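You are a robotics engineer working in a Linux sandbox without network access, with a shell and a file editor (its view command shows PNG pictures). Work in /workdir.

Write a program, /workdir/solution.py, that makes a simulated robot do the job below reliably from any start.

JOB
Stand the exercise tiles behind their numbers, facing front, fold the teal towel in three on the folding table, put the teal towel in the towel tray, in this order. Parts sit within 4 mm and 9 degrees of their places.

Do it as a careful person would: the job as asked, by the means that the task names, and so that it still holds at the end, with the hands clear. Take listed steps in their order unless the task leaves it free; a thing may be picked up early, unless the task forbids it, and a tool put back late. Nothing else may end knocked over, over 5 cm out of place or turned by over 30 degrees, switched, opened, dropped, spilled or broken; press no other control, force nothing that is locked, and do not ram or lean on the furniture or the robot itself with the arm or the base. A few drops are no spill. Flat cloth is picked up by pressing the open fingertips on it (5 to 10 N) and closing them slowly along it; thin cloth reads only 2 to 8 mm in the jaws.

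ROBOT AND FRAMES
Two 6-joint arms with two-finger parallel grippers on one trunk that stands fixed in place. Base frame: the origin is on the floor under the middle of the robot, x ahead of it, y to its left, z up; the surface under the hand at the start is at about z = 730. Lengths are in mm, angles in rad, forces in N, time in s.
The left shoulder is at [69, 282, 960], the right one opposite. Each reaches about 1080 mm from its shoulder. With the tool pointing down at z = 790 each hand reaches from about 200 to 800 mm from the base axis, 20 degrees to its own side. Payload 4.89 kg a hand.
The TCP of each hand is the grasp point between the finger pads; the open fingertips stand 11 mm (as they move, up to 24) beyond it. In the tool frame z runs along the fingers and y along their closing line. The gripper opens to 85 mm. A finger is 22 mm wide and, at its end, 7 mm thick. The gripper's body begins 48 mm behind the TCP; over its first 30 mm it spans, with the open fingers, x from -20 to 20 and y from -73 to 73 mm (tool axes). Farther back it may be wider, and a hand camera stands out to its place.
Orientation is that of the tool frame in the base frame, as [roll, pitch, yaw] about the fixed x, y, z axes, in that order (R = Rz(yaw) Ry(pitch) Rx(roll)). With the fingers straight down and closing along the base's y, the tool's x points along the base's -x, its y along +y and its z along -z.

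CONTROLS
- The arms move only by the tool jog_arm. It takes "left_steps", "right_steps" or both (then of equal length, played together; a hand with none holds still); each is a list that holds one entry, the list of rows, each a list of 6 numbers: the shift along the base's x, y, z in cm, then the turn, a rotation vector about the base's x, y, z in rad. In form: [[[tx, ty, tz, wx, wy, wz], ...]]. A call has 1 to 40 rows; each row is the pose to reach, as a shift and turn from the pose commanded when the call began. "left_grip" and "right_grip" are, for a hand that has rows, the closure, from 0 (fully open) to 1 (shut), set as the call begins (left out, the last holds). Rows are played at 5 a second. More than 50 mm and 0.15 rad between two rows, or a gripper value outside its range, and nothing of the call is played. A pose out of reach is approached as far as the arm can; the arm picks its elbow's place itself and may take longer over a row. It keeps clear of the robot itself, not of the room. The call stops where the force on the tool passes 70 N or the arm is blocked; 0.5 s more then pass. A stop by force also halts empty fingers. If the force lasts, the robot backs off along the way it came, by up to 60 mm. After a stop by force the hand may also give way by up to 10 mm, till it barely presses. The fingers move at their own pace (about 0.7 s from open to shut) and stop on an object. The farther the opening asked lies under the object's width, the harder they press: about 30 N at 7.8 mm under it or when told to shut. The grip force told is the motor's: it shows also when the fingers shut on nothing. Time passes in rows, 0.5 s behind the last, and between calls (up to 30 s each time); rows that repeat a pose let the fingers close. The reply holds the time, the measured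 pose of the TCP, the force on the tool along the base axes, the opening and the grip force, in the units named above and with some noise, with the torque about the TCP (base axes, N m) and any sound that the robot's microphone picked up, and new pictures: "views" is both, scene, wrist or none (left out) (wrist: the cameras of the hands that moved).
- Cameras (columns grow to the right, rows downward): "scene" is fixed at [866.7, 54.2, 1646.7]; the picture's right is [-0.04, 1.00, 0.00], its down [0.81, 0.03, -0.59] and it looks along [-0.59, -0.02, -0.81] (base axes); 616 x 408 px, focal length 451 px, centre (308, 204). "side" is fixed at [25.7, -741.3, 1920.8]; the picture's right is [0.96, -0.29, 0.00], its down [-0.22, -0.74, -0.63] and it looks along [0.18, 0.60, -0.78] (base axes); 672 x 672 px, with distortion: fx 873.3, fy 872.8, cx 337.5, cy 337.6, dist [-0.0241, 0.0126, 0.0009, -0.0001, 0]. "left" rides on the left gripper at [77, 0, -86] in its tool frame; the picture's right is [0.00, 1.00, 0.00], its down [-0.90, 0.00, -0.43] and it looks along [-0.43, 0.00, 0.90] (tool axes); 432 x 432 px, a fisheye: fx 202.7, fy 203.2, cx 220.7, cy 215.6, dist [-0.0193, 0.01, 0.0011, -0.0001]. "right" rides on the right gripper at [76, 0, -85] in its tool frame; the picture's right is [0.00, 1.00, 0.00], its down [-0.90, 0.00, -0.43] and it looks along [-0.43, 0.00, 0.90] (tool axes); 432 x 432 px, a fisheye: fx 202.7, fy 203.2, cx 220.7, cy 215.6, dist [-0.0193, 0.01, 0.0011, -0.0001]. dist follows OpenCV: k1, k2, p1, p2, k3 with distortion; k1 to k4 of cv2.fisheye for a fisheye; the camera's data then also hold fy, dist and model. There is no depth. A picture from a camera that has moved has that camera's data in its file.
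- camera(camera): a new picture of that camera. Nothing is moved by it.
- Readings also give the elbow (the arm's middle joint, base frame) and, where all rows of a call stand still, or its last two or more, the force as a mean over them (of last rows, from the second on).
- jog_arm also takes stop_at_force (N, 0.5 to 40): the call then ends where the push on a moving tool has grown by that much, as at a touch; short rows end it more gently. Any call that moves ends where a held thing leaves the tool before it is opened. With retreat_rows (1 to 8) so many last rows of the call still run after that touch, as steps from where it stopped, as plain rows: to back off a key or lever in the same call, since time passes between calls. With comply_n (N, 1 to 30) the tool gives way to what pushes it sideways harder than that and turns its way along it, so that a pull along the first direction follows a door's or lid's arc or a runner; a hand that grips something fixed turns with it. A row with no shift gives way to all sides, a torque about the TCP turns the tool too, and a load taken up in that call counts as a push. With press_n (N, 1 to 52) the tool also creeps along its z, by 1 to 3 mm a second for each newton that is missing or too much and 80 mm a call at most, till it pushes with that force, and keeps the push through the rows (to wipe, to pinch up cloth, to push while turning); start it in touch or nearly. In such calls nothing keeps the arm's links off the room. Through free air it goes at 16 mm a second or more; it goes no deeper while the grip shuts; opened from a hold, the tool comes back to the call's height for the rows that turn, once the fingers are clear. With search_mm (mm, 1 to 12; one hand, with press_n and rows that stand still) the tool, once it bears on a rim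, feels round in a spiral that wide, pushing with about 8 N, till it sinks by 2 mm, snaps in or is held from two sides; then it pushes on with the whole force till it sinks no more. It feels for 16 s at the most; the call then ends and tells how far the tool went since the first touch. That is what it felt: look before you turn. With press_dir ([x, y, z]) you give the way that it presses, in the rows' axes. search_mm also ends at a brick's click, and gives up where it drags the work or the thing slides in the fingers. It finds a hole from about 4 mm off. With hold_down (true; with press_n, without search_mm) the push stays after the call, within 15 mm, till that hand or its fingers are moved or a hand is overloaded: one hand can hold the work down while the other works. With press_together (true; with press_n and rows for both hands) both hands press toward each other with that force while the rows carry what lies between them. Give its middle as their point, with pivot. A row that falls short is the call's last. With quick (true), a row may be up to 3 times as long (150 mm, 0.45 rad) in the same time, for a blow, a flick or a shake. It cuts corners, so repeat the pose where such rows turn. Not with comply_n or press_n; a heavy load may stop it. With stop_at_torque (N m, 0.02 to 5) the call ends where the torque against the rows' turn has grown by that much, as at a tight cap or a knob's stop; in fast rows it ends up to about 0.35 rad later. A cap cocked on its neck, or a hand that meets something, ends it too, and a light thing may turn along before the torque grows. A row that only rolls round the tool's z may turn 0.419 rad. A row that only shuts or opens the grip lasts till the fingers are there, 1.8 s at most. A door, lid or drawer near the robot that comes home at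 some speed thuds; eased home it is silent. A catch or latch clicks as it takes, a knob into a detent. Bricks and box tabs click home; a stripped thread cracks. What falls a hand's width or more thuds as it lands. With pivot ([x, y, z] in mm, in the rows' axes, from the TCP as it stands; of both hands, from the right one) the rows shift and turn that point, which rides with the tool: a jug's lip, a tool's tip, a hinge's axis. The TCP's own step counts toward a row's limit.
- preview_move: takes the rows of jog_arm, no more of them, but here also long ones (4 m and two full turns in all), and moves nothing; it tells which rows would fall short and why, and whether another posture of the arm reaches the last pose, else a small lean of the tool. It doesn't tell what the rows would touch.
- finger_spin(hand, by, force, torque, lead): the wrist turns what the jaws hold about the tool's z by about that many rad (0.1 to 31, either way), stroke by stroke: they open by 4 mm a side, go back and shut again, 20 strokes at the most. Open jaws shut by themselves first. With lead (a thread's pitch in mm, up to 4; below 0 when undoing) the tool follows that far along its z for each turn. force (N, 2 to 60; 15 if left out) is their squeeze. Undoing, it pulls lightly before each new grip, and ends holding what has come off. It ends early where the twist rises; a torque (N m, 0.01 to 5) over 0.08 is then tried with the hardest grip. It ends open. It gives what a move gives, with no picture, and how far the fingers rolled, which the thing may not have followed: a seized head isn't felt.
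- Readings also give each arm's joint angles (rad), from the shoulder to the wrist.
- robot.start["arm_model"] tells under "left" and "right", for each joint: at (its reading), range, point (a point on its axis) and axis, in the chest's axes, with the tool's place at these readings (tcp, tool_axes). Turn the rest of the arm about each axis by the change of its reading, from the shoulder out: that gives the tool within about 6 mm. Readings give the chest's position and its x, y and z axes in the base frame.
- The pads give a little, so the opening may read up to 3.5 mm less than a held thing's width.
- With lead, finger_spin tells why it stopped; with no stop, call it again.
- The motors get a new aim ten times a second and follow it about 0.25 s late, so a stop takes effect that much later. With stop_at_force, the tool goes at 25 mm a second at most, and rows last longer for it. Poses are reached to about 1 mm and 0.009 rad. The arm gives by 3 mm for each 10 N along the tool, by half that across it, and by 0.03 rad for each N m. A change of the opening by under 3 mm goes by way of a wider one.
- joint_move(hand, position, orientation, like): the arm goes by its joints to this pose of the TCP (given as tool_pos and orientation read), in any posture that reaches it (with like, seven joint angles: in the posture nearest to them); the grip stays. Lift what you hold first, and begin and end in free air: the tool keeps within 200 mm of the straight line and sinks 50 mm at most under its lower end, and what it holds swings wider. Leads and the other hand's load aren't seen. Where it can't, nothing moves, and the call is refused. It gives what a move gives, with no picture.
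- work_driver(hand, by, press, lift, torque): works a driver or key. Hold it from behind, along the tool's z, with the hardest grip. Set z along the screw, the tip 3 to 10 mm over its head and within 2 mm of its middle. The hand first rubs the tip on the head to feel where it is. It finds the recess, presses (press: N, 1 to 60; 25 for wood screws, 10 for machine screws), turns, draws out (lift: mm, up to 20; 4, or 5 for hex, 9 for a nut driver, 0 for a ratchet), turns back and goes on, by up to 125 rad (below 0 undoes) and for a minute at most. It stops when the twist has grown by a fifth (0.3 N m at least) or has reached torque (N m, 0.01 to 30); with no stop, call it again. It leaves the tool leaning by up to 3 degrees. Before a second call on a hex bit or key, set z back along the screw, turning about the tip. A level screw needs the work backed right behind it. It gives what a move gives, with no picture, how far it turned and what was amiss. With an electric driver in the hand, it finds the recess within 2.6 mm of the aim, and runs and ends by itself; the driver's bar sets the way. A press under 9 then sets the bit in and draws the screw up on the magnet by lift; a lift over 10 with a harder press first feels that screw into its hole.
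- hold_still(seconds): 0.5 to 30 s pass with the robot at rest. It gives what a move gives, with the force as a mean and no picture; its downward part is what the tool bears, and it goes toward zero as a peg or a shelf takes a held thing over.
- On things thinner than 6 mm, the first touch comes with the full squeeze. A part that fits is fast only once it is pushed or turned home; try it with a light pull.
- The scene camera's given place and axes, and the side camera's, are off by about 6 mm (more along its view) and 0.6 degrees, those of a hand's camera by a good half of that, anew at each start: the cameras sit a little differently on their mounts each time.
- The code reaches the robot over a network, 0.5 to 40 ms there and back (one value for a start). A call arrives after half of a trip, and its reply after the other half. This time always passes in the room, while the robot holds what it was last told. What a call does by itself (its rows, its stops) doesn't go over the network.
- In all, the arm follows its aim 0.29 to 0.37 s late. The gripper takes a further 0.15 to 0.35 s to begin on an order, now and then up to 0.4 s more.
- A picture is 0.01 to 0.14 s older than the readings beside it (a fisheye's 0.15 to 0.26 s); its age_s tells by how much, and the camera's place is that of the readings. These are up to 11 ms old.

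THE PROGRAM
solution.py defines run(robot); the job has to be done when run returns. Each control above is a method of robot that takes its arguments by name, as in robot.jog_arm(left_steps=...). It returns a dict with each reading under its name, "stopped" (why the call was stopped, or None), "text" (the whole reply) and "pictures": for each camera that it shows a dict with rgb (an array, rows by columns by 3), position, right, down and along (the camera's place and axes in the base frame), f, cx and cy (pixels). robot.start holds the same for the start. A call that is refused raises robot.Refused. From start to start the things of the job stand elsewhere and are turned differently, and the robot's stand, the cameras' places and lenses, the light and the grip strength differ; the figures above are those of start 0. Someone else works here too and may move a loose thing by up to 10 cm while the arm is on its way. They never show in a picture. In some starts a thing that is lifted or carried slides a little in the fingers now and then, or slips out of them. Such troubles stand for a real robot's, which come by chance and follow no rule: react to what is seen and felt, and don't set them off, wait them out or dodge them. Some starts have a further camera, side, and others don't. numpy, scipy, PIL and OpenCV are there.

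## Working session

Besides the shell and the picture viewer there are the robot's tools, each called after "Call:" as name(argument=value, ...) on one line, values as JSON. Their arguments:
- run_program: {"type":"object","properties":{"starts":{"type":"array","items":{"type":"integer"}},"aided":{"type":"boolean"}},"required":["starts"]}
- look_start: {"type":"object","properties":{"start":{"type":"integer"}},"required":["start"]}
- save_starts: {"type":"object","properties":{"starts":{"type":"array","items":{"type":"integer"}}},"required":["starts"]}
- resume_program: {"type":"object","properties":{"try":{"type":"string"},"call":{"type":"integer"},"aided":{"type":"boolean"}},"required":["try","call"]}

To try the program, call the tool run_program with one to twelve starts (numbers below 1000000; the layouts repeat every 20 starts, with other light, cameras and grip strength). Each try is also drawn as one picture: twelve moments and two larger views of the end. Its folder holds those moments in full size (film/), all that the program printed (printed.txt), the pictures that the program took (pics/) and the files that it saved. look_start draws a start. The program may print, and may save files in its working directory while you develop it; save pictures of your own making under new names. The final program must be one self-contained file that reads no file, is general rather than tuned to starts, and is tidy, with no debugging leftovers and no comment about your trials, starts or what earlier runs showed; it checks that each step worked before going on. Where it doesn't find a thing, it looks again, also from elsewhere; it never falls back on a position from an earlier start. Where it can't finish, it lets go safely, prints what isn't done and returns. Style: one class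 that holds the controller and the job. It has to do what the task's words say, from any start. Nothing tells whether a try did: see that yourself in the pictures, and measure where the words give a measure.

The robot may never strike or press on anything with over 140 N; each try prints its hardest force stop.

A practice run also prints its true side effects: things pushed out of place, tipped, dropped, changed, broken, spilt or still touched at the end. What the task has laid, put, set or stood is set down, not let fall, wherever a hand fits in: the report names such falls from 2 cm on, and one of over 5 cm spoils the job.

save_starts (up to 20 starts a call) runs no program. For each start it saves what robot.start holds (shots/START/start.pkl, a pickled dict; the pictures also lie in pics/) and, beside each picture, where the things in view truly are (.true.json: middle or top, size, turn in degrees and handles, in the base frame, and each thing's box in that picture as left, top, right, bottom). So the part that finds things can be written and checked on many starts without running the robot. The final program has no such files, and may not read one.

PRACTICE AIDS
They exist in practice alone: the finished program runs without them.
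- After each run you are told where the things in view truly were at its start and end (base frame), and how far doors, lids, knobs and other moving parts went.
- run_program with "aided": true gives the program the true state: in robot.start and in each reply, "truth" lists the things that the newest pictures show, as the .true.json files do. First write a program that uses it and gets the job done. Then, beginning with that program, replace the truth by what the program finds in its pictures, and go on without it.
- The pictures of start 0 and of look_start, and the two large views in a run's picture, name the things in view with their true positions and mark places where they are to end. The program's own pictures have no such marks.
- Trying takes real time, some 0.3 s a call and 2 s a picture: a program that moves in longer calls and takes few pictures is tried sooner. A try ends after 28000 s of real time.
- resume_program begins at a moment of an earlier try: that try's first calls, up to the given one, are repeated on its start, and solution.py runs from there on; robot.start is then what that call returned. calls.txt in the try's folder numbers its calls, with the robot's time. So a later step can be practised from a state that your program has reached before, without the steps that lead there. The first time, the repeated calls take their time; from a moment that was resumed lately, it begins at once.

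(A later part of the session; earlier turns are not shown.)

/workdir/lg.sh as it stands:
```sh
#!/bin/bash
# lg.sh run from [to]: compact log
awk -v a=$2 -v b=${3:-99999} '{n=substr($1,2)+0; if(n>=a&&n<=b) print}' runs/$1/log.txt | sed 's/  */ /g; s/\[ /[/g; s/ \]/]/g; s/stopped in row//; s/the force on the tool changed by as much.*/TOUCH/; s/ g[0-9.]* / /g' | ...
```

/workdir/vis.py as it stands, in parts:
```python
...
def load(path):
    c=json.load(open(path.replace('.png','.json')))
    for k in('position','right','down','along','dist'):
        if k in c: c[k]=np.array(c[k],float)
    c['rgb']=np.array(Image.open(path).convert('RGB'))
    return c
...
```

```bash
cd /workdir && ./lg.sh 023_start17 128 260 300 | cut -c1-300
```

```text
[128 194.7] jog l [581.8 -136.4 835.8] F[-0.49 0.09 -0.38] w7.8 
[129 194.7] look left
[129 194.7] over slot 7 stand [-0.13 -0.22 -0.] 0.5
[129 194.7] held [-0.11 0. -0.17] -0.19381601007785149 1.0 at [581.73 -136.16 809.87] [([582.0, -136.0, 810.0], 1)]
[130 196.5] jog l [580.3 -139.4 824.7] F[0.07 -0.22 -0.23] w7.8 
[131 198.1] jog l [580.4 -139.7 818.5] F[-0.4 0.4 -0.3] w7.8  6 (left hand): TOUCH
[132 199.4] jog l [580.5 -139.5 815.5] F[0.32 0.07 -0.08] w7.8 
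[132 199.4] gap [-2.42 -0.45 12.82] 0.2577652028735694
[133 200.8] jog l [580.3 -139.7 814.8] F[-0.2 0.18 3.98] w7.8 
[133 200.8] gap [-2.47 -0.65 12.14] -0.25833537116356187
[134 202.2] jog l [580.6 -140.6 814.5] F[0.04 0.31 3.09] w7.8 
[134 202.2] gap [-1.57 -0.37 11.84] -0.015075586341581937
[135 203.6] jog l [580.4 -142.2 811.2] F[-0.25 -0.37 -0.2] w7.8 
[135 203.6] gap [0.28 -0.61 8.52] -0.32392736346908657
[136 205.3] jog l [580.1 -137.6 803.6] F[0.4 0.2 1.1] w7.8  6 (left hand): TOUCH
[136 205.3] in [-0.6 -0.65 0.7]
[137 207.1] jog l [581.1 -138.3 803.7] F[0.07 0.13 0.03] w27.6 
[138 208.2] jog l [581.4 -138.6 858.2] F[0.2 0.1 -0.2] w27.6 
[139 212.0] jog l [612.6 22.8 879.5] F[0.17 0.25 -0.04] w27.6 
[140 212.0] look left
[141 213.8] jog l [517.8 22.2 894.1] F[-0.57 0.02 0.14] w27.6 
[142 213.8] look left
[142 213.8] stands 1 [0.43 -0.46 -1.17] [-0.52 1.06 -1.67] 0.84 0.171
[142 213.8] stands 2 [-2.6 0.38 -0.95] [0.36 2.7 -0.15] 0.89 0.177
[142 213.8] stands 3 [-0.33 0.49 -2.01] [-1.69 0.37 -0.55] 0.86 0.0
[142 213.8] stands 4 [-0.75 0.62 -0.39] [-0.33 -0.63 -0.29] 0.94 0.322
[142 213.8] stands 5 [1.04 -0.84 -1.02] [-0.25 0.87 1.] 0.88 0.352
[142 213.8] stands 6 [-1.31 -1.81 0.31] [1.16 1.89 2.2] 0.89 0.369
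[142 213.8] stands 7 [-0.1 -0.71 0.12] [0.67 0.77 0.52] 0.88 0.319
[143 217.1] jog l [455.1 168.2 1014.9] F[-0.12 0.57 0.22] w27.6 
[144 217.1] look left
[144 217.1] tray? [395. 75.] [1. 0.] [230. 338.] 0.907949575508104
[145 219.1] jog l [470.8 76.1 1014.5] F[0.1 -0.72 0.38] w27.6 
[146 219.1] look left
[146 219.1] tray? [394. 74.] [1. 0.] [232. 336.] 0.9219266023703301
[146 219.1] tray (array([394., 74.]), array([1., 0.])) front 239.0
[147 222.0] jog l [484.1 -195.6 1013.9] F[0.25 -0.66 0.22] w27.6 
[148 222.0] look left
[149 224.1] jog l [421. -305.9 1013.5] F[-0.31 -0.57 0.36] w27.6 
[150 224.1] look left
[150 224.1] towel [364.34 -293.46] [1. 0.07] [269.5 236.06] 43216 0.679
[150 224.1] mark step0
[150 224.1] STEP 0 folds 0 opened False setbacks 0
[150 224.1] corners ([453.0, -407.0], 5.0) ([505.0, -368.0], 3.1) ([488.0, -183.0], 2.3) ([224.0, -245.0], 1.1) [6.5, 10.4, 14.3]
[150 224.1] hang [278. -275.28 1218.] {'left': (array([472.83, -194.87]), array([-0.09, -1.])), 'right': (array([270.25, -211.54]), array([0.75, -0.66]))} 85.29344011641899 199.26500118780015
[151 224.1] preview left hand would fall short: row 9 (row 9: joint 6 at its end (1 is at the shoulder); short by 23.0 mm and 0.785 rad; another posture of the arm reaches the last pose)
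[151 224.1] missed the towel lies out of the hands' reach
[152 226.4] jog l [421. -305.9 1013.5] F[-0.03 0.01 0.06] w33.5 r [450.3 -559.6 1060.3] F[-0.27 0.09 0.1] w33.7 
[153 227.2] jog l [421. -305.9 1013.5] F[-0.08 -0.2 0.02] w33.5 r [450.3 -559.6 1060.3] F[0.07 -0.26 -0.3] w33.7 
[154 227.2] snap released ([[399, -327, 733], [468, -402, 737], [486, -181, 743], [222, -241, 733]], 804.0, 0.33)
[155 228.0] jog r [450.3 -559.6 1060.3] F[-0.4 0.4 0.] w33.7 
[156 230.3] jog l [603.4 -296.9 1012.8] F[0.58 -0.21 0.] w33.5 
[157 230.3] look left
[158 231.9] jog l [541.3 -329.5 1014.6] F[-0.3 -0.27 0.08] w33.5 
[159 231.9] look left
[159 231.9] towel [398. -291.] [1. 0.] [204. 230.] 34482 0.735
[160 234.2] jog l [505.1 -199.8 1015.4] F[-0.17 0.58 -0.19] w33.5 
[161 234.2] look left
[162 236.3] jog l [445.3 -311.8 1014.5] F[-0.69 -0.22 -0.05] w33.5 
[163 236.3] look left
[163 236.3] towel [364.25 -292.44] [1. 0.06] [269.95 233.71] 42916 0.68
[163 236.3] mark step1
[163 236.3] STEP 1 folds 0 opened False setbacks 0
[163 236.3] corners ([452.0, -405.0], 4.9) ([505.0, -369.0], 2.6) ([487.0, -183.0], 2.6) ([222.0, -244.0], 0.4) [6.0, 9.3, 13.1]
[163 236.3] hang [278. -275.28 1218.] {'left': (array([472.11, -194.94]), array([-0.09, -1.])), 'right': (array([269.3 , -215.02]), array([0.71, -0.71]))} 84.34689014346546 199.7978655911301
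[164 236.3] preview left hand would fall short: row 9 (row 9: joint 6 at its end (1 is at the shoulder); short by 23.0 mm and 0.768 rad; another posture of the arm reaches the last pose)
[164 236.3] missed the towel lies out of the hands' reach
[165 238.0] jog l [445.4 -311.8 1014.4] F[-0.21 -0.08 0.16] w33.5 r [450.2 -559.8 1060.3] F[0.33 -0.08 0.2] w33.7 
[166 238.9] jog l [445.4 -311.8 1014.5] F[-0.19 -0.18 0.34] w33.5 r [450.2 -559.8 1060.3] F[-0.16 0.17 -0.12] w33.7 
[167 238.9] snap released ([[399, -327, 733], [468, -402, 737], [486, -181, 743], [222, -241, 733]], 804.0, 0.33)
[168 239.7] jog r [450.4 -559.4 1059.4] F[-0.2 0.4 0.1] w33.7 
[169 241.7] jog l [599.6 -297.3 1014.9] F[0.6 -0.09 0.17] w33.5 
[170 241.7] look left
[171 243.4] jog l [543.9 -330. 1013.] F[-0.48 -0.37 0.22] w33.5 
[172 243.4] look left
[172 243.4] towel [399. -291.] [1. 0.] [202. 230.] 34136 0.735
[173 245.7] jog l [508.1 -201.9 1015.2] F[-0.11 0.41 -0.06] w33.5 
[174 245.7] look left
[175 247.7] jog l [445.2 -311. 1013.5] F[-0.58 -0.4 -0.05] w33.5 
[176 247.7] look left
[176 247.7] towel [364.19 -292.44] [1. 0.06] [269.83 233.45] 42754 0.679
[176 247.7] mark step2
[176 247.7] STEP 2 folds 0 opened False setbacks 1
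[176 247.7] corners ([449.0, -404.0], 4.6) ([504.0, -370.0], 2.6) ([487.0, -183.0], 2.6) ([223.0, -244.0], 0.8) [6.2, 10.7, 14.9]
[176 247.7] hang [278. -275.28 1218.] {'left': (array([472.64, -195.7]), array([-0.05, -1.])), 'right': (array([269.47, -214.54]), array([0.72, -0.7]))} 84.70123099148405 200.04039289174685
[177 247.7] preview left hand would fall short: row 9 (row 9: joint 6 at its end (1 is at the shoulder); short by 24.0 mm and 0.82 rad; another posture of the arm reaches the last pose)
[177 247.7] missed the towel lies out of the hands' reach
[178 249.5] jog l [445.3 -311. 1013.5] F[-0.17 -0.2 0.1] w33.5 r [450. -559.7 1059.5] F[0.32 -0.09 -0.06] w33.7 
[179 250.3] jog l [445.3 -311. 1013.5] F[-0.01 -0.21 -0.03] w33.5 r [450. -559.7 1059.5] F[0.12 -0.04 -0.34] w33.7 
[180 250.3] snap released ([[399, -327, 733], [468, -402, 737], [486, -181, 743], [222, -241, 733]], 804.0, 0.33)
[181 251.1] jog r [450.5 -560.7 1060.3] F[0. -0.1 0.3] w33.7 
[182 253.1] jog l [601.1 -294.7 1014.6] F[0.52 0.13 0.31] w33.5 
[183 253.1] look left
[184 254.8] jog l [542. -330.6 1014.3] F[-0.38 -0.15 -0.17] w33.5 
[185 254.8] look left
[185 254.8] towel [399. -291.] [1. 0.] [202. 230.] 34160 0.735
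[186 257.2] jog l [507. -202.1 1012.6] F[-0.51 0.9 -0.32] w33.5 
[187 257.2] look left
[188 259.2] jog l [446.3 -310.8 1011.4] F[-0.25 -0.27 0.24] w33.5 
[189 259.2] look left
[189 259.2] towel [364.27 -292.36] [1. 0.06] [270.22 233.05] 42876 0.681
[189 259.2] mark step3
[189 259.2] STEP 3 folds 0 opened False setbacks 2
[190 264.6] jog l [449.6 539.6 1062.9] F[-0.2 0.1 -0.1] w33.5 
[191 264.6] preview every row is in reach
[192 267.3] jog r [456. -198. 942.5] F[0.4 -0.6 -0.8] w45.9 
[193 269.1] jog r [457.3 -199.8 823.9] F[0.49 -0.04 -0.77] w45.9 
[194 272.6] jog r [459.4 -198.6 765.3] F[0. -0.2 -0.24] w45.9 
[195 275.2] jog r [459.7 -198.5 756.7] F[0.37 -0.08 4.22] w46.1 
[196 277.2] jog r [459.3 -199.1 759.] F[-1.05 -1.05 7.67] w23.4 
[197 279.8] jog r [459.1 -199. 759.6] F[-1.92 -0.04 6.78] w5.0 
[198 279.8] snap pinched ([[399, -327, 733], [468, -402, 737], [459, -196, 732], [222, -240, 733]], 804.0, 0.34)
[199 280.6] jog l [450. 540.6 1059.9] F[-0.5 0.4 0.7] w33.5 
[200 289.3] jog r [435.4 -476.4 1007.7] F[0.4 -0.3 -0.2] w4.4 
[201 292.7] jog r [435.9 -656.7 768.] F[0.09 -0.16 -0.33] w4.4 
[202 294.7] jog r [435.9 -656.6 768.1] F[-0.03 -0.07 -0.05] w34.4 
[203 296.7] jog r [435.3 -655.7 898.7] F[0.1 0.7 -0.9] w34.4 
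[204 296.7] snap released ([[442, -276, 739], [456, -427, 732], [434, -695, 753], [366, -521, 733]], 775.0, 0.42)
[205 298.6] jog r [450. -558.5 1059.5] F[-0.1 -0.5 0.7] w34.4 
[206 304.2] jog l [598.2 -294.8 1013.1] F[0.49 -0.75 0.42] w33.5 
[207 304.2] look left
[208 305.9] jog l [545. -332.2 1016.] F[-0.14 -0.1 0.03] w33.5 
[209 305.9] look left
[209 305.9] towel [431.08 -478.83] [0.99 -0.13] [212.95 449.7] 54446 0.569
[210 307.7] jog l [538.2 -328.7 1013.6] F[-0.06 0.04 -0.04] w33.5 
[211 307.7] look left
[212 309.4] jog l [477.8 -328.8 1013.8] F[-0.22 0.19 -0.4] w33.5 
[213 309.4] look left
[213 309.4] towel [433. -477.84] [0.99 -0.13] [213.35 448.05] 54468 0.57
[213 309.4] mark step4
[213 309.4] STEP 4 folds 0 opened False setbacks 3
[213 309.4] corners ([317.0, -527.0], 1.2) ([437.0, -707.0], 0.5) ([526.0, -262.0], 2.1) ([440.0, -277.0], 0.2) ([396.0, -395.0], 5.2) [8.2, 9.2, 15.2]
[213 309.4] hang [278. -275.28 1218.] {'left': (array([455.56, -287.73]), array([0.98, 0.21])), 'right': (array([334.56, -520.94]), array([0.88, -0.47]))} 27.422962351088778 258.7399527426511
[214 309.4] preview every row is in reach
[215 313.5] jog l [455.3 -289.3 941.9] F[-1.3 0.4 -0.2] w45.6 r [334.8 -522.4 946.2] F[-0.3 0.1 -0.2] w46.4 
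[216 315.6] jog l [457. -287.9 823.8] F[-0.02 0.15 0.11] w45.6 r [333. -520.7 823.2] F[0.02 -0.38 -0.12] w46.4 
[217 319.0] jog l [454.5 -286.8 764.] F[-0.05 -0.26 -0.28] w45.6 r [335.8 -521.7 764.5] F[0.21 -0.01 0.03] w46.4 
[218 321.6] jog l [455. -286.7 754.] F[0.05 0.66 4.52] w46.2 r [336.5 -521.6 756.1] F[-0.13 0.22 3.79] w46.4 
[219 323.4] jog l [456.8 -287. 756.7] F[2.03 -0.11 7.74] w23.3 r [337.6 -521.9 758.3] F[2.09 0.34 8.93] w22.8 
[220 329.4] jog l [456. -287.6 757.4] F[0.3 -0.44 7.] w6.3 r [336.7 -522.1 758.7] F[0.46 -1.11 6.98] w5.7 
[221 329.4] snap pinched ([[455, -283, 756], [456, -427, 732], [433, -696, 749], [352, -514, 731]], 775.0, 0.43)
[221 329.4] missed the fingers got no cloth
[222 332.4] jog l [455.8 -287.2 758.6] F[0. 0.03 0.4] w33.9 r [336.4 -522. 760.1] F[-0.49 -0.05 0.83] w34.3 
[223 334.6] jog l [454.2 -286.9 894.6] F[-0.3 0.4 -0.1] w33.9 r [336.4 -522. 896.8] F[0.2 0.2 0.3] w34.3 
[224 334.6] snap released ([[438, -273, 745], [456, -427, 732], [433, -696, 749], [364, -521, 733]], 775.0, 0.44)
[225 339.1] jog r [449. -558.9 1059.8] F[0.3 -0.7 -0.3] w34.3 
[226 343.1] jog l [603.8 -295.9 1014.7] F[0.16 -0.02 0.06] w33.9 
[227 343.1] look left
[228 344.8] jog l [541.6 -329.2 1013.5] F[-0.06 -0.25 -0.13] w33.9 
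[229 344.8] look left
[229 344.8] towel [428.17 -479.42] [0.99 -0.12] [216.39 448.91] 57228 0.589
[230 346.5] jog l [534.1 -330.9 1014.7] F[-0.06 0.16 -0.15] w33.9 
[231 346.5] look left
[232 348.1] jog l [474.3 -330.6 1014.6] F[-0.46 0.15 -0.18] w33.9 
[233 348.1] look left
[233 348.1] towel [429.79 -478.25] [0.99 -0.13] [215.21 446.83] 56756 0.59
[233 348.1] mark step5
[233 348.1] STEP 5 folds 0 opened False setbacks 4
[233 348.1] corners ([314.0, -526.0], 3.1) ([435.0, -707.0], 0.8) ([518.0, -262.0], 3.1) ([437.0, -274.0], 0.7) ([390.0, -396.0], 5.5) [10.5, 12.1, 16.2]
[233 348.1] hang [278. -275.28 1218.] {'left': (array([451.54, -286.66]), array([0.99, 0.1])), 'right': (array([331.4 , -518.45]), array([0.91, -0.42]))} 27.398367104893453 257.0844859976932
[234 348.1] preview every row is in reach
[235 352.5] jog l [452.8 -286.6 943.3] F[-0.9 -0.6 -0.3] w46.1 r [331.6 -517.3 944.] F[0.5 0.3 -1.] w45.9 
[236 354.5] jog l [450.8 -285.9 824.] F[0.06 -0.37 -0.25] w46.1 r [331.7 -520.3 826.4] F[-0.03 -0.24 -0.11] w45.9 
[237 358.0] jog l [452.7 -287.5 763.6] F[0.1 -0.17 -0.1] w46.1 r [332.1 -518. 762.] F[-0.09 0.12 -0.39] w45.9 
[238 360.6] jog l [453.2 -287.8 754.2] F[0.12 0.52 4.61] w46.8 r [332.4 -518.5 754.9] F[0.29 0.07 4.33] w46.6 
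[239 362.4] jog l [453.1 -287.7 757.] F[2.23 0.19 8.01] w23.1 r [333. -518.7 757.7] F[2.38 -0.37 8.52] w21.4 
[240 368.5] jog l [453. -288.2 757.4] F[0.65 -0.1 6.99] w4.1 r [332.3 -518.4 758.1] F[-0.33 -0.03 6.61] w5.8 
[241 368.5] snap pinched ([[452, -271, 747], [456, -427, 732], [421, -693, 746], [346, -514, 731]], 774.0, 0.44)
[242 370.1] jog l [452.9 -288.2 843.8] F[0.2 0.4 0.3] w4.1 r [332.5 -518. 845.4] F[0.2 -0.3 -1.3] w5.0 
[243 374.7] jog l [277.1 -273.5 1216.9] F[0.02 0.11 -0.04] w3.6 r [277.4 -533.8 1217.1] F[-0.27 0.19 0.08] w5.0 
[244 383.0] jog r [277.1 -640.7 1217.7] F[-0.7 -0.1 -0.9] w5.0 right hand out of reach, approached as far as the arm can: row 38 (row 38: the arm would meet the other arm; short by 5.0 mm and 0.0 rad)
[245 384.0] jog r [277.1 -640.6 1217.8] F[0.6 0.2 -0.1] w5.0 right hand out of reach, approached as far as the arm can: row 2 (row 2: the arm would meet the other arm; short by 6.0 mm and 0.0 rad)
[245 384.0] slipped a hand has lost the towel
[246 384.8] jog l [277.2 -273.5 1217.2] F[0.2 -0.5 -0.4] w3.6 left hand out of reach, approached as far as the arm can: row 1 (row 1: the arm would meet the other arm; short by 37.0 mm and 0.07 rad)
[247 385.6] jog r [277.1 -640.7 1217.7] F[0.5 0.2 -0.3] w5.0 right hand out of reach, approached as far as the arm can: row 1 (row 1: the arm would meet the other arm; short by 0.0 mm and 0.122 rad)
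[248 386.4] jog r [277.1 -640.6 1217.7] F[0.1 -0.5 -0.5] w5.0 right hand out of reach, approached as far as the arm can: row 1 (row 1: the arm would meet the other arm; short by 24.0 mm and 0.0 rad)
[249 388.3] jog r [277.1 -640.7 1217.6] F[0.18 -0.17 -0.07] w33.7 
[250 389.1] jog r [277.1 -640.7 1217.7] F[-0.02 0.53 -0.17] w33.7 
[251 389.1] snap released ([[277, -258, 1206], [216, -243, 923], [242, -277, 733], [241, -406, 800]], 1207.0, 0.08)
[252 392.1] jog r [450.7 -559.9 1059.4] F[-0.5 0.2 -0.6] w33.7 
[253 396.1] jog l [601.8 -295.5 1013.4] F[-0.09 -0.26 -0.33] w2.3 
[254 396.1] look left
[255 397.8] jog l [540.9 -328.9 1012.5] F[-0.3 -0.28 -0.51] w2.3 
[256 397.8] look left
[256 397.8] towel [559.83 -333.54] [1. 0.02] [506.17 212.39] 67784 0.631
[256 397.8] mark step6
[256 397.8] STEP 6 folds 0 opened False setbacks 5
[257 403.2] jog l [452. 537.8 1062.9] F[-0.4 0. 0.6] w2.3 
[258 403.2] preview every row is in reach
[259 404.8] jog r [434.3 -412.1 944.6] F[-0.5 0.4 0.2] w45.3 
[260 406.8] jog r [436.8 -410.7 824.7] F[0.57 -0.17 -0.49] w45.3 
```

```bash
cd /workdir && python3 -c "
import pickle,glob
s=pickle.load(open(sorted(glob.glob('shots/*/start.pkl'))[0],'rb'))
for h in ('left','right'):
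    m=s['arm_model'][h]
    print(h, {k:v for k,v in m.items() if k!='joints'} if isinstance(m,dict) else '')
    for j in (m['joints'] if isinstance(m,dict) and 'joints' in m else m): print('  ',j)
"; sed -n 148,156p runs/023_start17/calls.txt | cut -c1-400; grep -n "\[220 \|\[240 \|\[24[2-5] " runs/023_start17/log.txt | cut -c1-330; ls *.py *.sh
```

```text
left {'at': [-0.06423, 0.23667, 0.0, 1.56853, 1.80554, 1.57045, -0.06405], 'range': [[-2.96706, 2.96706], [-1.65806, 1.95477], [0.0, 0.0], [0.03491, 2.86234], [-1.15192, 4.76475], [-2.96706, 2.96706], [-3.05433, 3.05433]], 'point': [[60.0, 420.0, 0.0], [68.9, 282.3, 0.0], [68.9, 282.3, 0.0], [159.9, 419.4, 413.1], [540.4, 443.9, 322.0], [548.6, 317.1, 322.0], [648.4, 323.5, 222.1]], 'axis': [[0.0, 0.0, -1.0], [-0.0642, 0.9979, 0.0], [0.0, 0.0, 0.0], [-0.0642, 0.9979, 0.0], [0.0642, -0.9979, 0.0], [0.9979, 0.0642, 0.0002], [-0.0003, 0.0003, 1.0]], 'slides': [False, False, False, False, False, False, False], 'tcp': [648.4, 323.5, 80.0], 'tool_axes': [[-1.0, -0.0002, -0.0003], [-0.0002, 1.0, -0.0003], [0.0003, -0.0003, -1.0]]}
   at
   range
   point
   axis
   slides
   tcp
   tool_axes
right {'at': [0.00611, 0.06807, 0.0, 1.87221, 1.94028, 1.5708, 0.00611], 'range': [[-2.96706, 2.96706], [-1.65806, 1.95477], [0.0, 0.0], [0.03491, 2.86234], [-1.15192, 4.76475], [-2.96706, 2.96706], [-3.05433, 3.05433]], 'point': [[60.0, -420.0, 0.0], [59.2, -282.0, 0.0], [59.2, -282.0, 0.0], [88.9, -412.8, 424.0], [454.4, -410.6, 282.4], [453.6, -283.6, 282.4], [553.6, -283.0, 182.4]], 'axis': [[0.0, 0.0, 1.0], [-0.0062, 1.0, 0.0], [0.0, 0.0, 0.0], [-0.0062, 1.0, 0.0], [0.0062, -1.0, 0.0], [-1.0, -0.0062, 0.0001], [-0.0001, 0.0, -1.0]], 'slides': [False, False, False, False, False, False, False], 'tcp': [553.6, -283.0, 40.4], 'tool_axes':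 [[-1.0, 0.0, 0.0001], [0.0, 1.0, 0.0], [-0.0001, 0.0, -1.0]]}
   at
   range
   point
   axis
   slides
   tcp
   tool_axes
148 222.0 s camera
149 224.1 s jog_arm
150 224.1 s camera
151 224.3 s preview_move
152 226.4 s jog_arm
153 227.2 s jog_arm
154 227.2 s camera
155 228.0 s jog_arm
156 230.3 s jog_arm
318:[220 329.4]   jog l [ 456.  -287.6  757.4] F[ 0.3  -0.44  7.  ] w6.3 g4.3 r [ 336.7 -522.1  758.7] F[ 0.46 -1.11  6.98] w5.7 g15.8 
345:[240 368.5]   jog l [ 453.  -288.2  757.4] F[ 0.65 -0.1   6.99] w4.1 g5.5 r [ 332.3 -518.4  758.1] F[-0.33 -0.03  6.61] w5.8 g24.8 
347:[242 370.1]   jog l [ 452.9 -288.2  843.8] F[0.2 0.4 0.3] w4.1 g4.5 r [ 332.5 -518.   845.4] F[ 0.2 -0.3 -1.3] w5.0 g39.1 
348:[243 374.7]   jog l [ 277.1 -273.5 1216.9] F[ 0.02  0.11 -0.04] w3.6 g4.1 r [ 277.4 -533.8 1217.1] F[-0.27  0.19  0.08] w5.0 g38.3 
349:[244 383.0]   jog r [ 277.1 -640.7 1217.7] F[-0.7 -0.1 -0.9] w5.0 g38.5  right hand out of reach, approached as far as the arm can: row 38 (row 38: the arm would meet the other arm; short by 5.0 mm and 0.0 rad)
350:[245 384.0]   jog r [ 277.1 -640.6 1217.8] F[ 0.6  0.2 -0.1] w5.0 g38.5  right hand out of reach, approached as far as the arm can: row 2 (row 2: the arm would meet the other arm; short by 6.0 mm and 0.0 rad)
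351:[245 384.0] slipped a hand has lost the towel
build.sh
crop.py
devlib.py
e1.py
e2.py
e3.py
e4.py
e5.py
e6.py
ed.py
empty.py
inhand.py
last.sh
lg.sh
mk.sh
mont.py
off.py
solution.py
summ.py
t1.py
t2.py
t3.py
t4.py
t5.py
t6.py
t7.py
t8.py
t9.py
tl.py
vis.py
x1.py
x2.py
x3.py
x4.py
x5.py
xlib.py
```

```bash
cd /workdir && grep "jog l" runs/023_start17/log.txt | awk '{for(i=1;i<=NF;i++) if($i ~ /^w[0-9]/){print $1,$2,$i,$(i+1); break}}' | awk '{w=substr($3,2)+0; if(w<20) printf "%s %s %s %s | ", $1,$2,$3,$4}' | fold -w 220; echo; echo; for r in 021_start10 021_start14 021_start16 022_start14; do echo $r; grep "jog" runs/$r/log.txt | grep -o "^\[[0-9]* \|w[0-9.]* g[0-9.]*" | tr '\n' ' ' | sed 's/\[/\n[/g' | awk '{w=substr($2,2)+0; if(w<20) printf "%s ", $0}' | fold -w 220; echo; done
```

```text
[18 27.6] w7.9 g38.7 | [19 28.8] w7.9 g39.4 | [20 32.7] w7.9 g39.1 | [22 34.4] w7.9 g39.3 | [23 36.4] w7.9 g39.0 | [24 37.6] w7.9 g38.6 | [25 39.1] w7.9 g38.9 | [26 40.5] w7.9 g38.7 | [27 41.8] w7.9 g39.1 | [36 55.7] w8.
0 g39.0 | [37 56.9] w8.0 g38.8 | [38 61.1] w8.0 g39.0 | [40 62.9] w8.0 g38.9 | [41 64.2] w8.0 g38.8 | [42 65.4] w8.0 g38.3 | [43 66.8] w8.0 g39.1 | [44 68.3] w8.0 g38.7 | [45 69.7] w8.0 g38.8 | [46 71.1] w8.0 g38.8 | [55
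 84.2] w7.8 g38.4 | [56 85.4] w7.8 g38.7 | [57 88.4] w7.8 g38.9 | [59 90.2] w7.8 g39.0 | [60 92.3] w7.8 g38.4 | [61 93.5] w7.8 g38.9 | [62 94.9] w7.8 g38.9 | [63 96.3] w7.8 g39.2 | [64 97.7] w7.8 g38.6 | [65 99.0] w7.8 g
39.0 | [74 111.8] w7.9 g38.9 | [75 113.0] w7.9 g39.1 | [76 115.8] w7.9 g39.1 | [78 117.6] w7.9 g38.4 | [79 120.0] w7.9 g38.4 | [80 121.4] w7.9 g39.0 | [81 122.4] w7.9 g38.7 | [90 136.3] w8.2 g38.8 | [91 137.5] w8.2 g38.4
 | [92 140.9] w8.2 g38.5 | [94 142.5] w8.2 g38.8 | [95 144.1] w8.2 g38.7 | [96 145.3] w8.2 g38.3 | [97 146.7] w8.2 g39.0 | [98 148.2] w8.2 g38.9 | [99 149.6] w8.2 g38.7 | [100 151.0] w8.2 g38.4 | [101 152.5] w8.2 g38.9 |
 [110 165.8] w8.1 g38.8 | [111 167.0] w8.1 g39.1 | [112 170.0] w8.1 g38.9 | [114 171.8] w8.1 g38.4 | [115 174.2] w8.1 g38.4 | [116 175.4] w8.1 g38.8 | [117 176.4] w8.1 g38.7 | [126 189.7] w7.8 g39.0 | [127 190.9] w7.8 g3
9.2 | [128 194.7] w7.8 g39.0 | [130 196.5] w7.8 g38.5 | [131 198.1] w7.8 g39.0 | [132 199.4] w7.8 g38.7 | [133 200.8] w7.8 g39.0 | [134 202.2] w7.8 g38.5 | [135 203.6] w7.8 g38.0 | [136 205.3] w7.8 g38.3 | [220 329.4] w6
.3 g4.3 | [240 368.5] w4.1 g5.5 | [242 370.1] w4.1 g4.5 | [243 374.7] w3.6 g4.1 | [246 384.8] w3.6 g4.3 | [253 396.1] w2.3 g38.7 | [255 397.8] w2.3 g39.2 | [257 403.2] w2.3 g39.4 | [312 521.4] w8.1 g13.1 | [314 523.0] w6
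.1 g4.5 | [315 527.6] w6.1 g4.2 | [318 532.5] w6.1 g4.4 | [325 543.8] w5.4 g4.1 | [327 545.5] w5.4 g4.3 | 

021_start10
 [23  w6.5 g12.9 w4.9 g19.4  [25  w4.1 g31.1 w4.9 g19.4  [26  w3.6 g30.7 w4.9 g18.9  [27  w4.9 g18.8  [29  w3.6 g31.3 w4.9 g19.0  [31  w3.6 g30.4 w4.9 g18.7  [45  w4.2 g30.9 w4.1 g30.8  [47  w4.2 g31.2 w4.1 g30.5  [48  w
3.8 g30.8 w4.1 g30.3  [49  w4.1 g31.3  [51  w3.8 g31.1 w4.1 g31.1  [53  w3.8 g30.6 w4.1 g31.2  [67  w5.5 g5.5 w4.4 g31.3  [68  w5.5 g6.3 w4.4 g30.4  
021_start14
 [25  w6.4 g17.3 w4.1 g30.0  [27  w4.8 g31.4 w4.1 g31.0  [28  w4.8 g30.8 w4.1 g31.1  [29  w4.1 g31.0  [31  w4.8 g30.6 w4.1 g31.6  [33  w4.8 g30.7 w4.1 g31.1  [47  w4.1 g30.9 w4.3 g30.6  [49  w4.1 g31.3 w4.3 g31.0  [50  w
4.1 g30.9 w4.3 g30.7  [51  w4.3 g31.1  [53  w4.1 g30.5 w4.3 g31.1  [55  w4.0 g31.1 w4.3 g31.5  [69  w4.4 g30.9 w3.9 g30.9  [70  w4.4 g30.6 w3.9 g31.0  
021_start16
 [23  w7.3 g12.2 w5.0 g19.7  [25  w6.1 g9.1 w4.1 g19.9  [26  w5.3 g20.1 w4.1 g20.0  [27  w4.1 g20.2  [29  w5.3 g19.9 w4.1 g19.6  [31  w5.3 g19.6 w4.1 g19.9  [45  w4.4 g20.1 w7.0 g5.7  [47  w4.4 g19.9 w6.0 g4.3  [48  w4.4
 g19.8 w6.0 g3.9  [49  w6.0 g4.4  [51  w4.4 g19.6 w6.0 g4.1  [53  w4.4 g20.1 w6.0 g3.4  [67  w4.5 g20.2 w4.8 g19.3  [68  w4.5 g20.0 w4.8 g19.7  
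022_start14
 [4  w12.0 g28.4 w12.1 g28.7  [6  w11.4 g25.7 w11.4 g26.6  [7  w11.6 g25.7 w11.4 g26.1  [9  w11.6 g26.1 w11.4 g26.3  [11  w11.6 g26.6 w11.4 g26.2  
```

View /workdir/runs/023_start17/film.png

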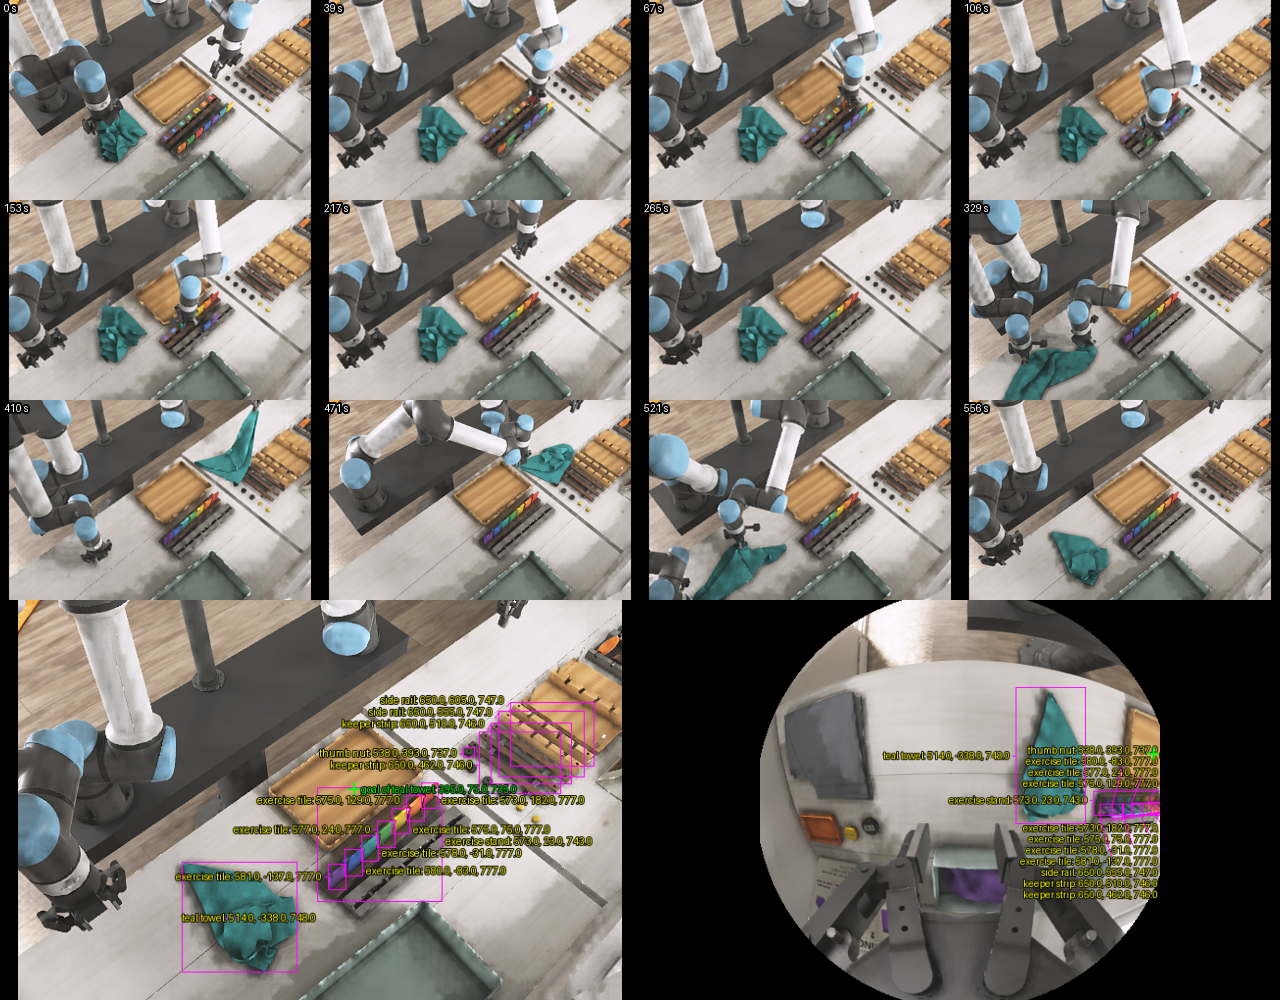

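```bash
cd /workdir && python3 -c "
import json,glob,numpy as np
for s in range(20):
    for f in glob.glob(f'shots/{s}/pics/*scene.true.json'):
        t=json.load(open(f)); t=t if isinstance(t,list) else t.get('things',t)
        for x in t:
            if x['name']=='teal towel':
                c=np.array(x['own_corners'])[:,:2]; m=c.mean(0)
                print(s, m.round(), (c-m).round().astype(int).tolist(), np.linalg.norm(c-np.roll(c,-1,0),axis=1).round(), x['lies_open'])
"; cat xlib.py mk.sh build.sh x5.py; grep -n "\[26[3-5] " runs/023_start17/log.txt | cut -c1-200
```

```text
0 [ 344. -188.] [[5, -39], [74, -115], [92, 107], [-172, 47]] [103. 223. 271. 197.] 0.33
1 [ 344. -188.] [[5, -39], [74, -115], [92, 107], [-172, 47]] [103. 223. 271. 197.] 0.33
2 [ 394. -288.] [[5, -39], [74, -114], [92, 107], [-172, 47]] [102. 222. 271. 197.] 0.33
3 [ 344. -188.] [[5, -39], [74, -114], [92, 107], [-172, 47]] [102. 222. 271. 197.] 0.33
4 [ 344. -288.] [[5, -39], [74, -115], [92, 107], [-172, 47]] [103. 223. 271. 197.] 0.33
5 [ 344. -188.] [[5, -39], [74, -115], [92, 107], [-172, 47]] [103. 223. 271. 197.] 0.33
6 [ 344. -188.] [[5, -39], [74, -115], [92, 107], [-172, 47]] [103. 223. 271. 197.] 0.33
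7 [ 444. -138.] [[5, -39], [74, -115], [92, 107], [-172, 47]] [103. 223. 271. 197.] 0.33
8 [ 394. -188.] [[5, -39], [74, -115], [92, 107], [-172, 47]] [103. 223. 271. 197.] 0.33
9 [344. -88.] [[5, -39], [74, -115], [92, 107], [-172, 47]] [103. 223. 271. 197.] 0.33
10 [ 344. -238.] [[5, -39], [74, -114], [92, 107], [-172, 47]] [102. 222. 271. 197.] 0.33
11 [ 344. -238.] [[5, -39], [74, -115], [92, 107], [-172, 47]] [103. 223. 271. 197.] 0.33
12 [344. -88.] [[5, -39], [74, -115], [92, 107], [-172, 47]] [103. 223. 271. 197.] 0.33
13 [344. -88.] [[5, -39], [74, -115], [92, 107], [-172, 47]] [103. 223. 271. 197.] 0.33
14 [344. -88.] [[5, -39], [74, -115], [92, 107], [-172, 47]] [103. 223. 271. 197.] 0.33
15 [344. -88.] [[5, -39], [74, -115], [92, 107], [-172, 47]] [103. 223. 271. 197.] 0.33
16 [ 444. -188.] [[5, -39], [74, -115], [92, 107], [-172, 47]] [103. 223. 271. 197.] 0.33
17 [ 394. -288.] [[5, -39], [74, -114], [92, 107], [-172, 47]] [102. 222. 271. 197.] 0.33
18 [344. -88.] [[5, -39], [74, -115], [92, 107], [-172, 47]] [103. 223. 271. 197.] 0.33
19 [344. -88.] [[5, -39], [74, -115], [92, 107], [-172, 47]] [103. 223. 271. 197.] 0.33

def restore(robot, blob):
    import pickle, base64
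    j = Job(robot); vars(j).update(pickle.loads(base64.b64decode(blob))); j.calls = 0
    return j

def truth(j, cam="scene"):
    j.calls += 1
    for t in j.robot.camera(camera=cam).get("truth", []):
        if t["name"] == "teal towel":
            j.log("truth", np.array(t["own_corners"]).astype(int).tolist(), t["top_z"], t["lies_open"])
            return np.array(t["own_corners"], float)
#!/bin/bash
# mk.sh script run markname [nth]: dev build with a mark embedded as BLOB
cd /workdir
B=$(grep "^$3 " runs/$2/marks.txt | sed -n "${4:-1}p")
echo "$B" | cut -d' ' -f1,2
(cat xlib.py; echo "BLOB='$(echo "$B" | cut -d' ' -f3)'"; cat $1) > /tmp/x.py
./build.sh /tmp/x.py
#!/bin/bash
# build.sh [extra file]: development build; build.sh final: without the debugging lines
cd /workdir
if [ "$1" = final ]; then cat src/*.py | grep -v '# DEBUG$' > solution.py
else cat src/*.py $1 > solution.py; fi
python3 -m py_compile solution.py
def run(robot):
    j = restore(robot, BLOB)
    middle, ahead, size = j.box(j.o); across=np.array([-ahead[1],ahead[0]])
    jaws=56; bite=42
    bites={h:(middle+across*SIDE[h]*(size[1]/2-3-bite+jaws/2),-across*SIDE[h]) for h in HANDS}
    tray,ta=j.tray
    grips=j.grips(bites,{h:((*(tray+across*SIDE[h]*120),760),0) for h in HANDS})
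    paths={}
    for h,(p,inw) in bites.items():
        m=np.array([*p,TABLE_Z+TIP]); axes=j.turn(np.cross(UP,[*inw,0]),-8)@grips[h]
        paths[h]=[(m+UP*k,axes) for k in (190,70,20)]
    j.travel(paths,opening=jaws,step=30)
    press=dict(press_n=7,press_dir=[0,0,-1])
    j.stay(HANDS,8,views="wrist",**press)
    for o in (jaws/2,0):
        j.travel({h:[(j.place(h)+np.r_[bites[h][1],0]*jaws/4*0.8,None)] for h in HANDS},step=6,rest=2,opening=o,exact=False,views="wrist",**press)
    truth(j)
    span=np.linalg.norm(j.place("left")-j.place("right"))
    j.carry(grips,[(*middle,790)],across*span,step=8,views="both")
    j.carry(grips,[(*middle,930)],across*span,step=15,views="both"); truth(j)
    goal=tray+ta*10; acr=np.array([-ta[1],ta[0]])
    j.carry(grips,[(goal[0],middle[1],930),(*goal,930),(*goal,850)],acr*span,views="both"); truth(j)
    j.carry(grips,[(*goal,775)],acr*span,step=8,views="both"); truth(j)
    j.release()
    j.o=j.find_towel(tray)
372:[263 414.5]   jog r [ 435.7 -412.4  753.8] F[-3.7   2.    8.97] w22.7 g0.3 
373:[264 416.7]   jog r [ 436.3 -412.3  753.8] F[-0.73 -0.06  6.87] w0.1 g29.5 
374:[265 416.7] snap pinched ([[438, 538, 1054], [435, 421, 786], [337, 284, 757], [592, 362, 747]], 1054.0, 0.29)
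375:[265 416.7] missed the fingers got no cloth
```

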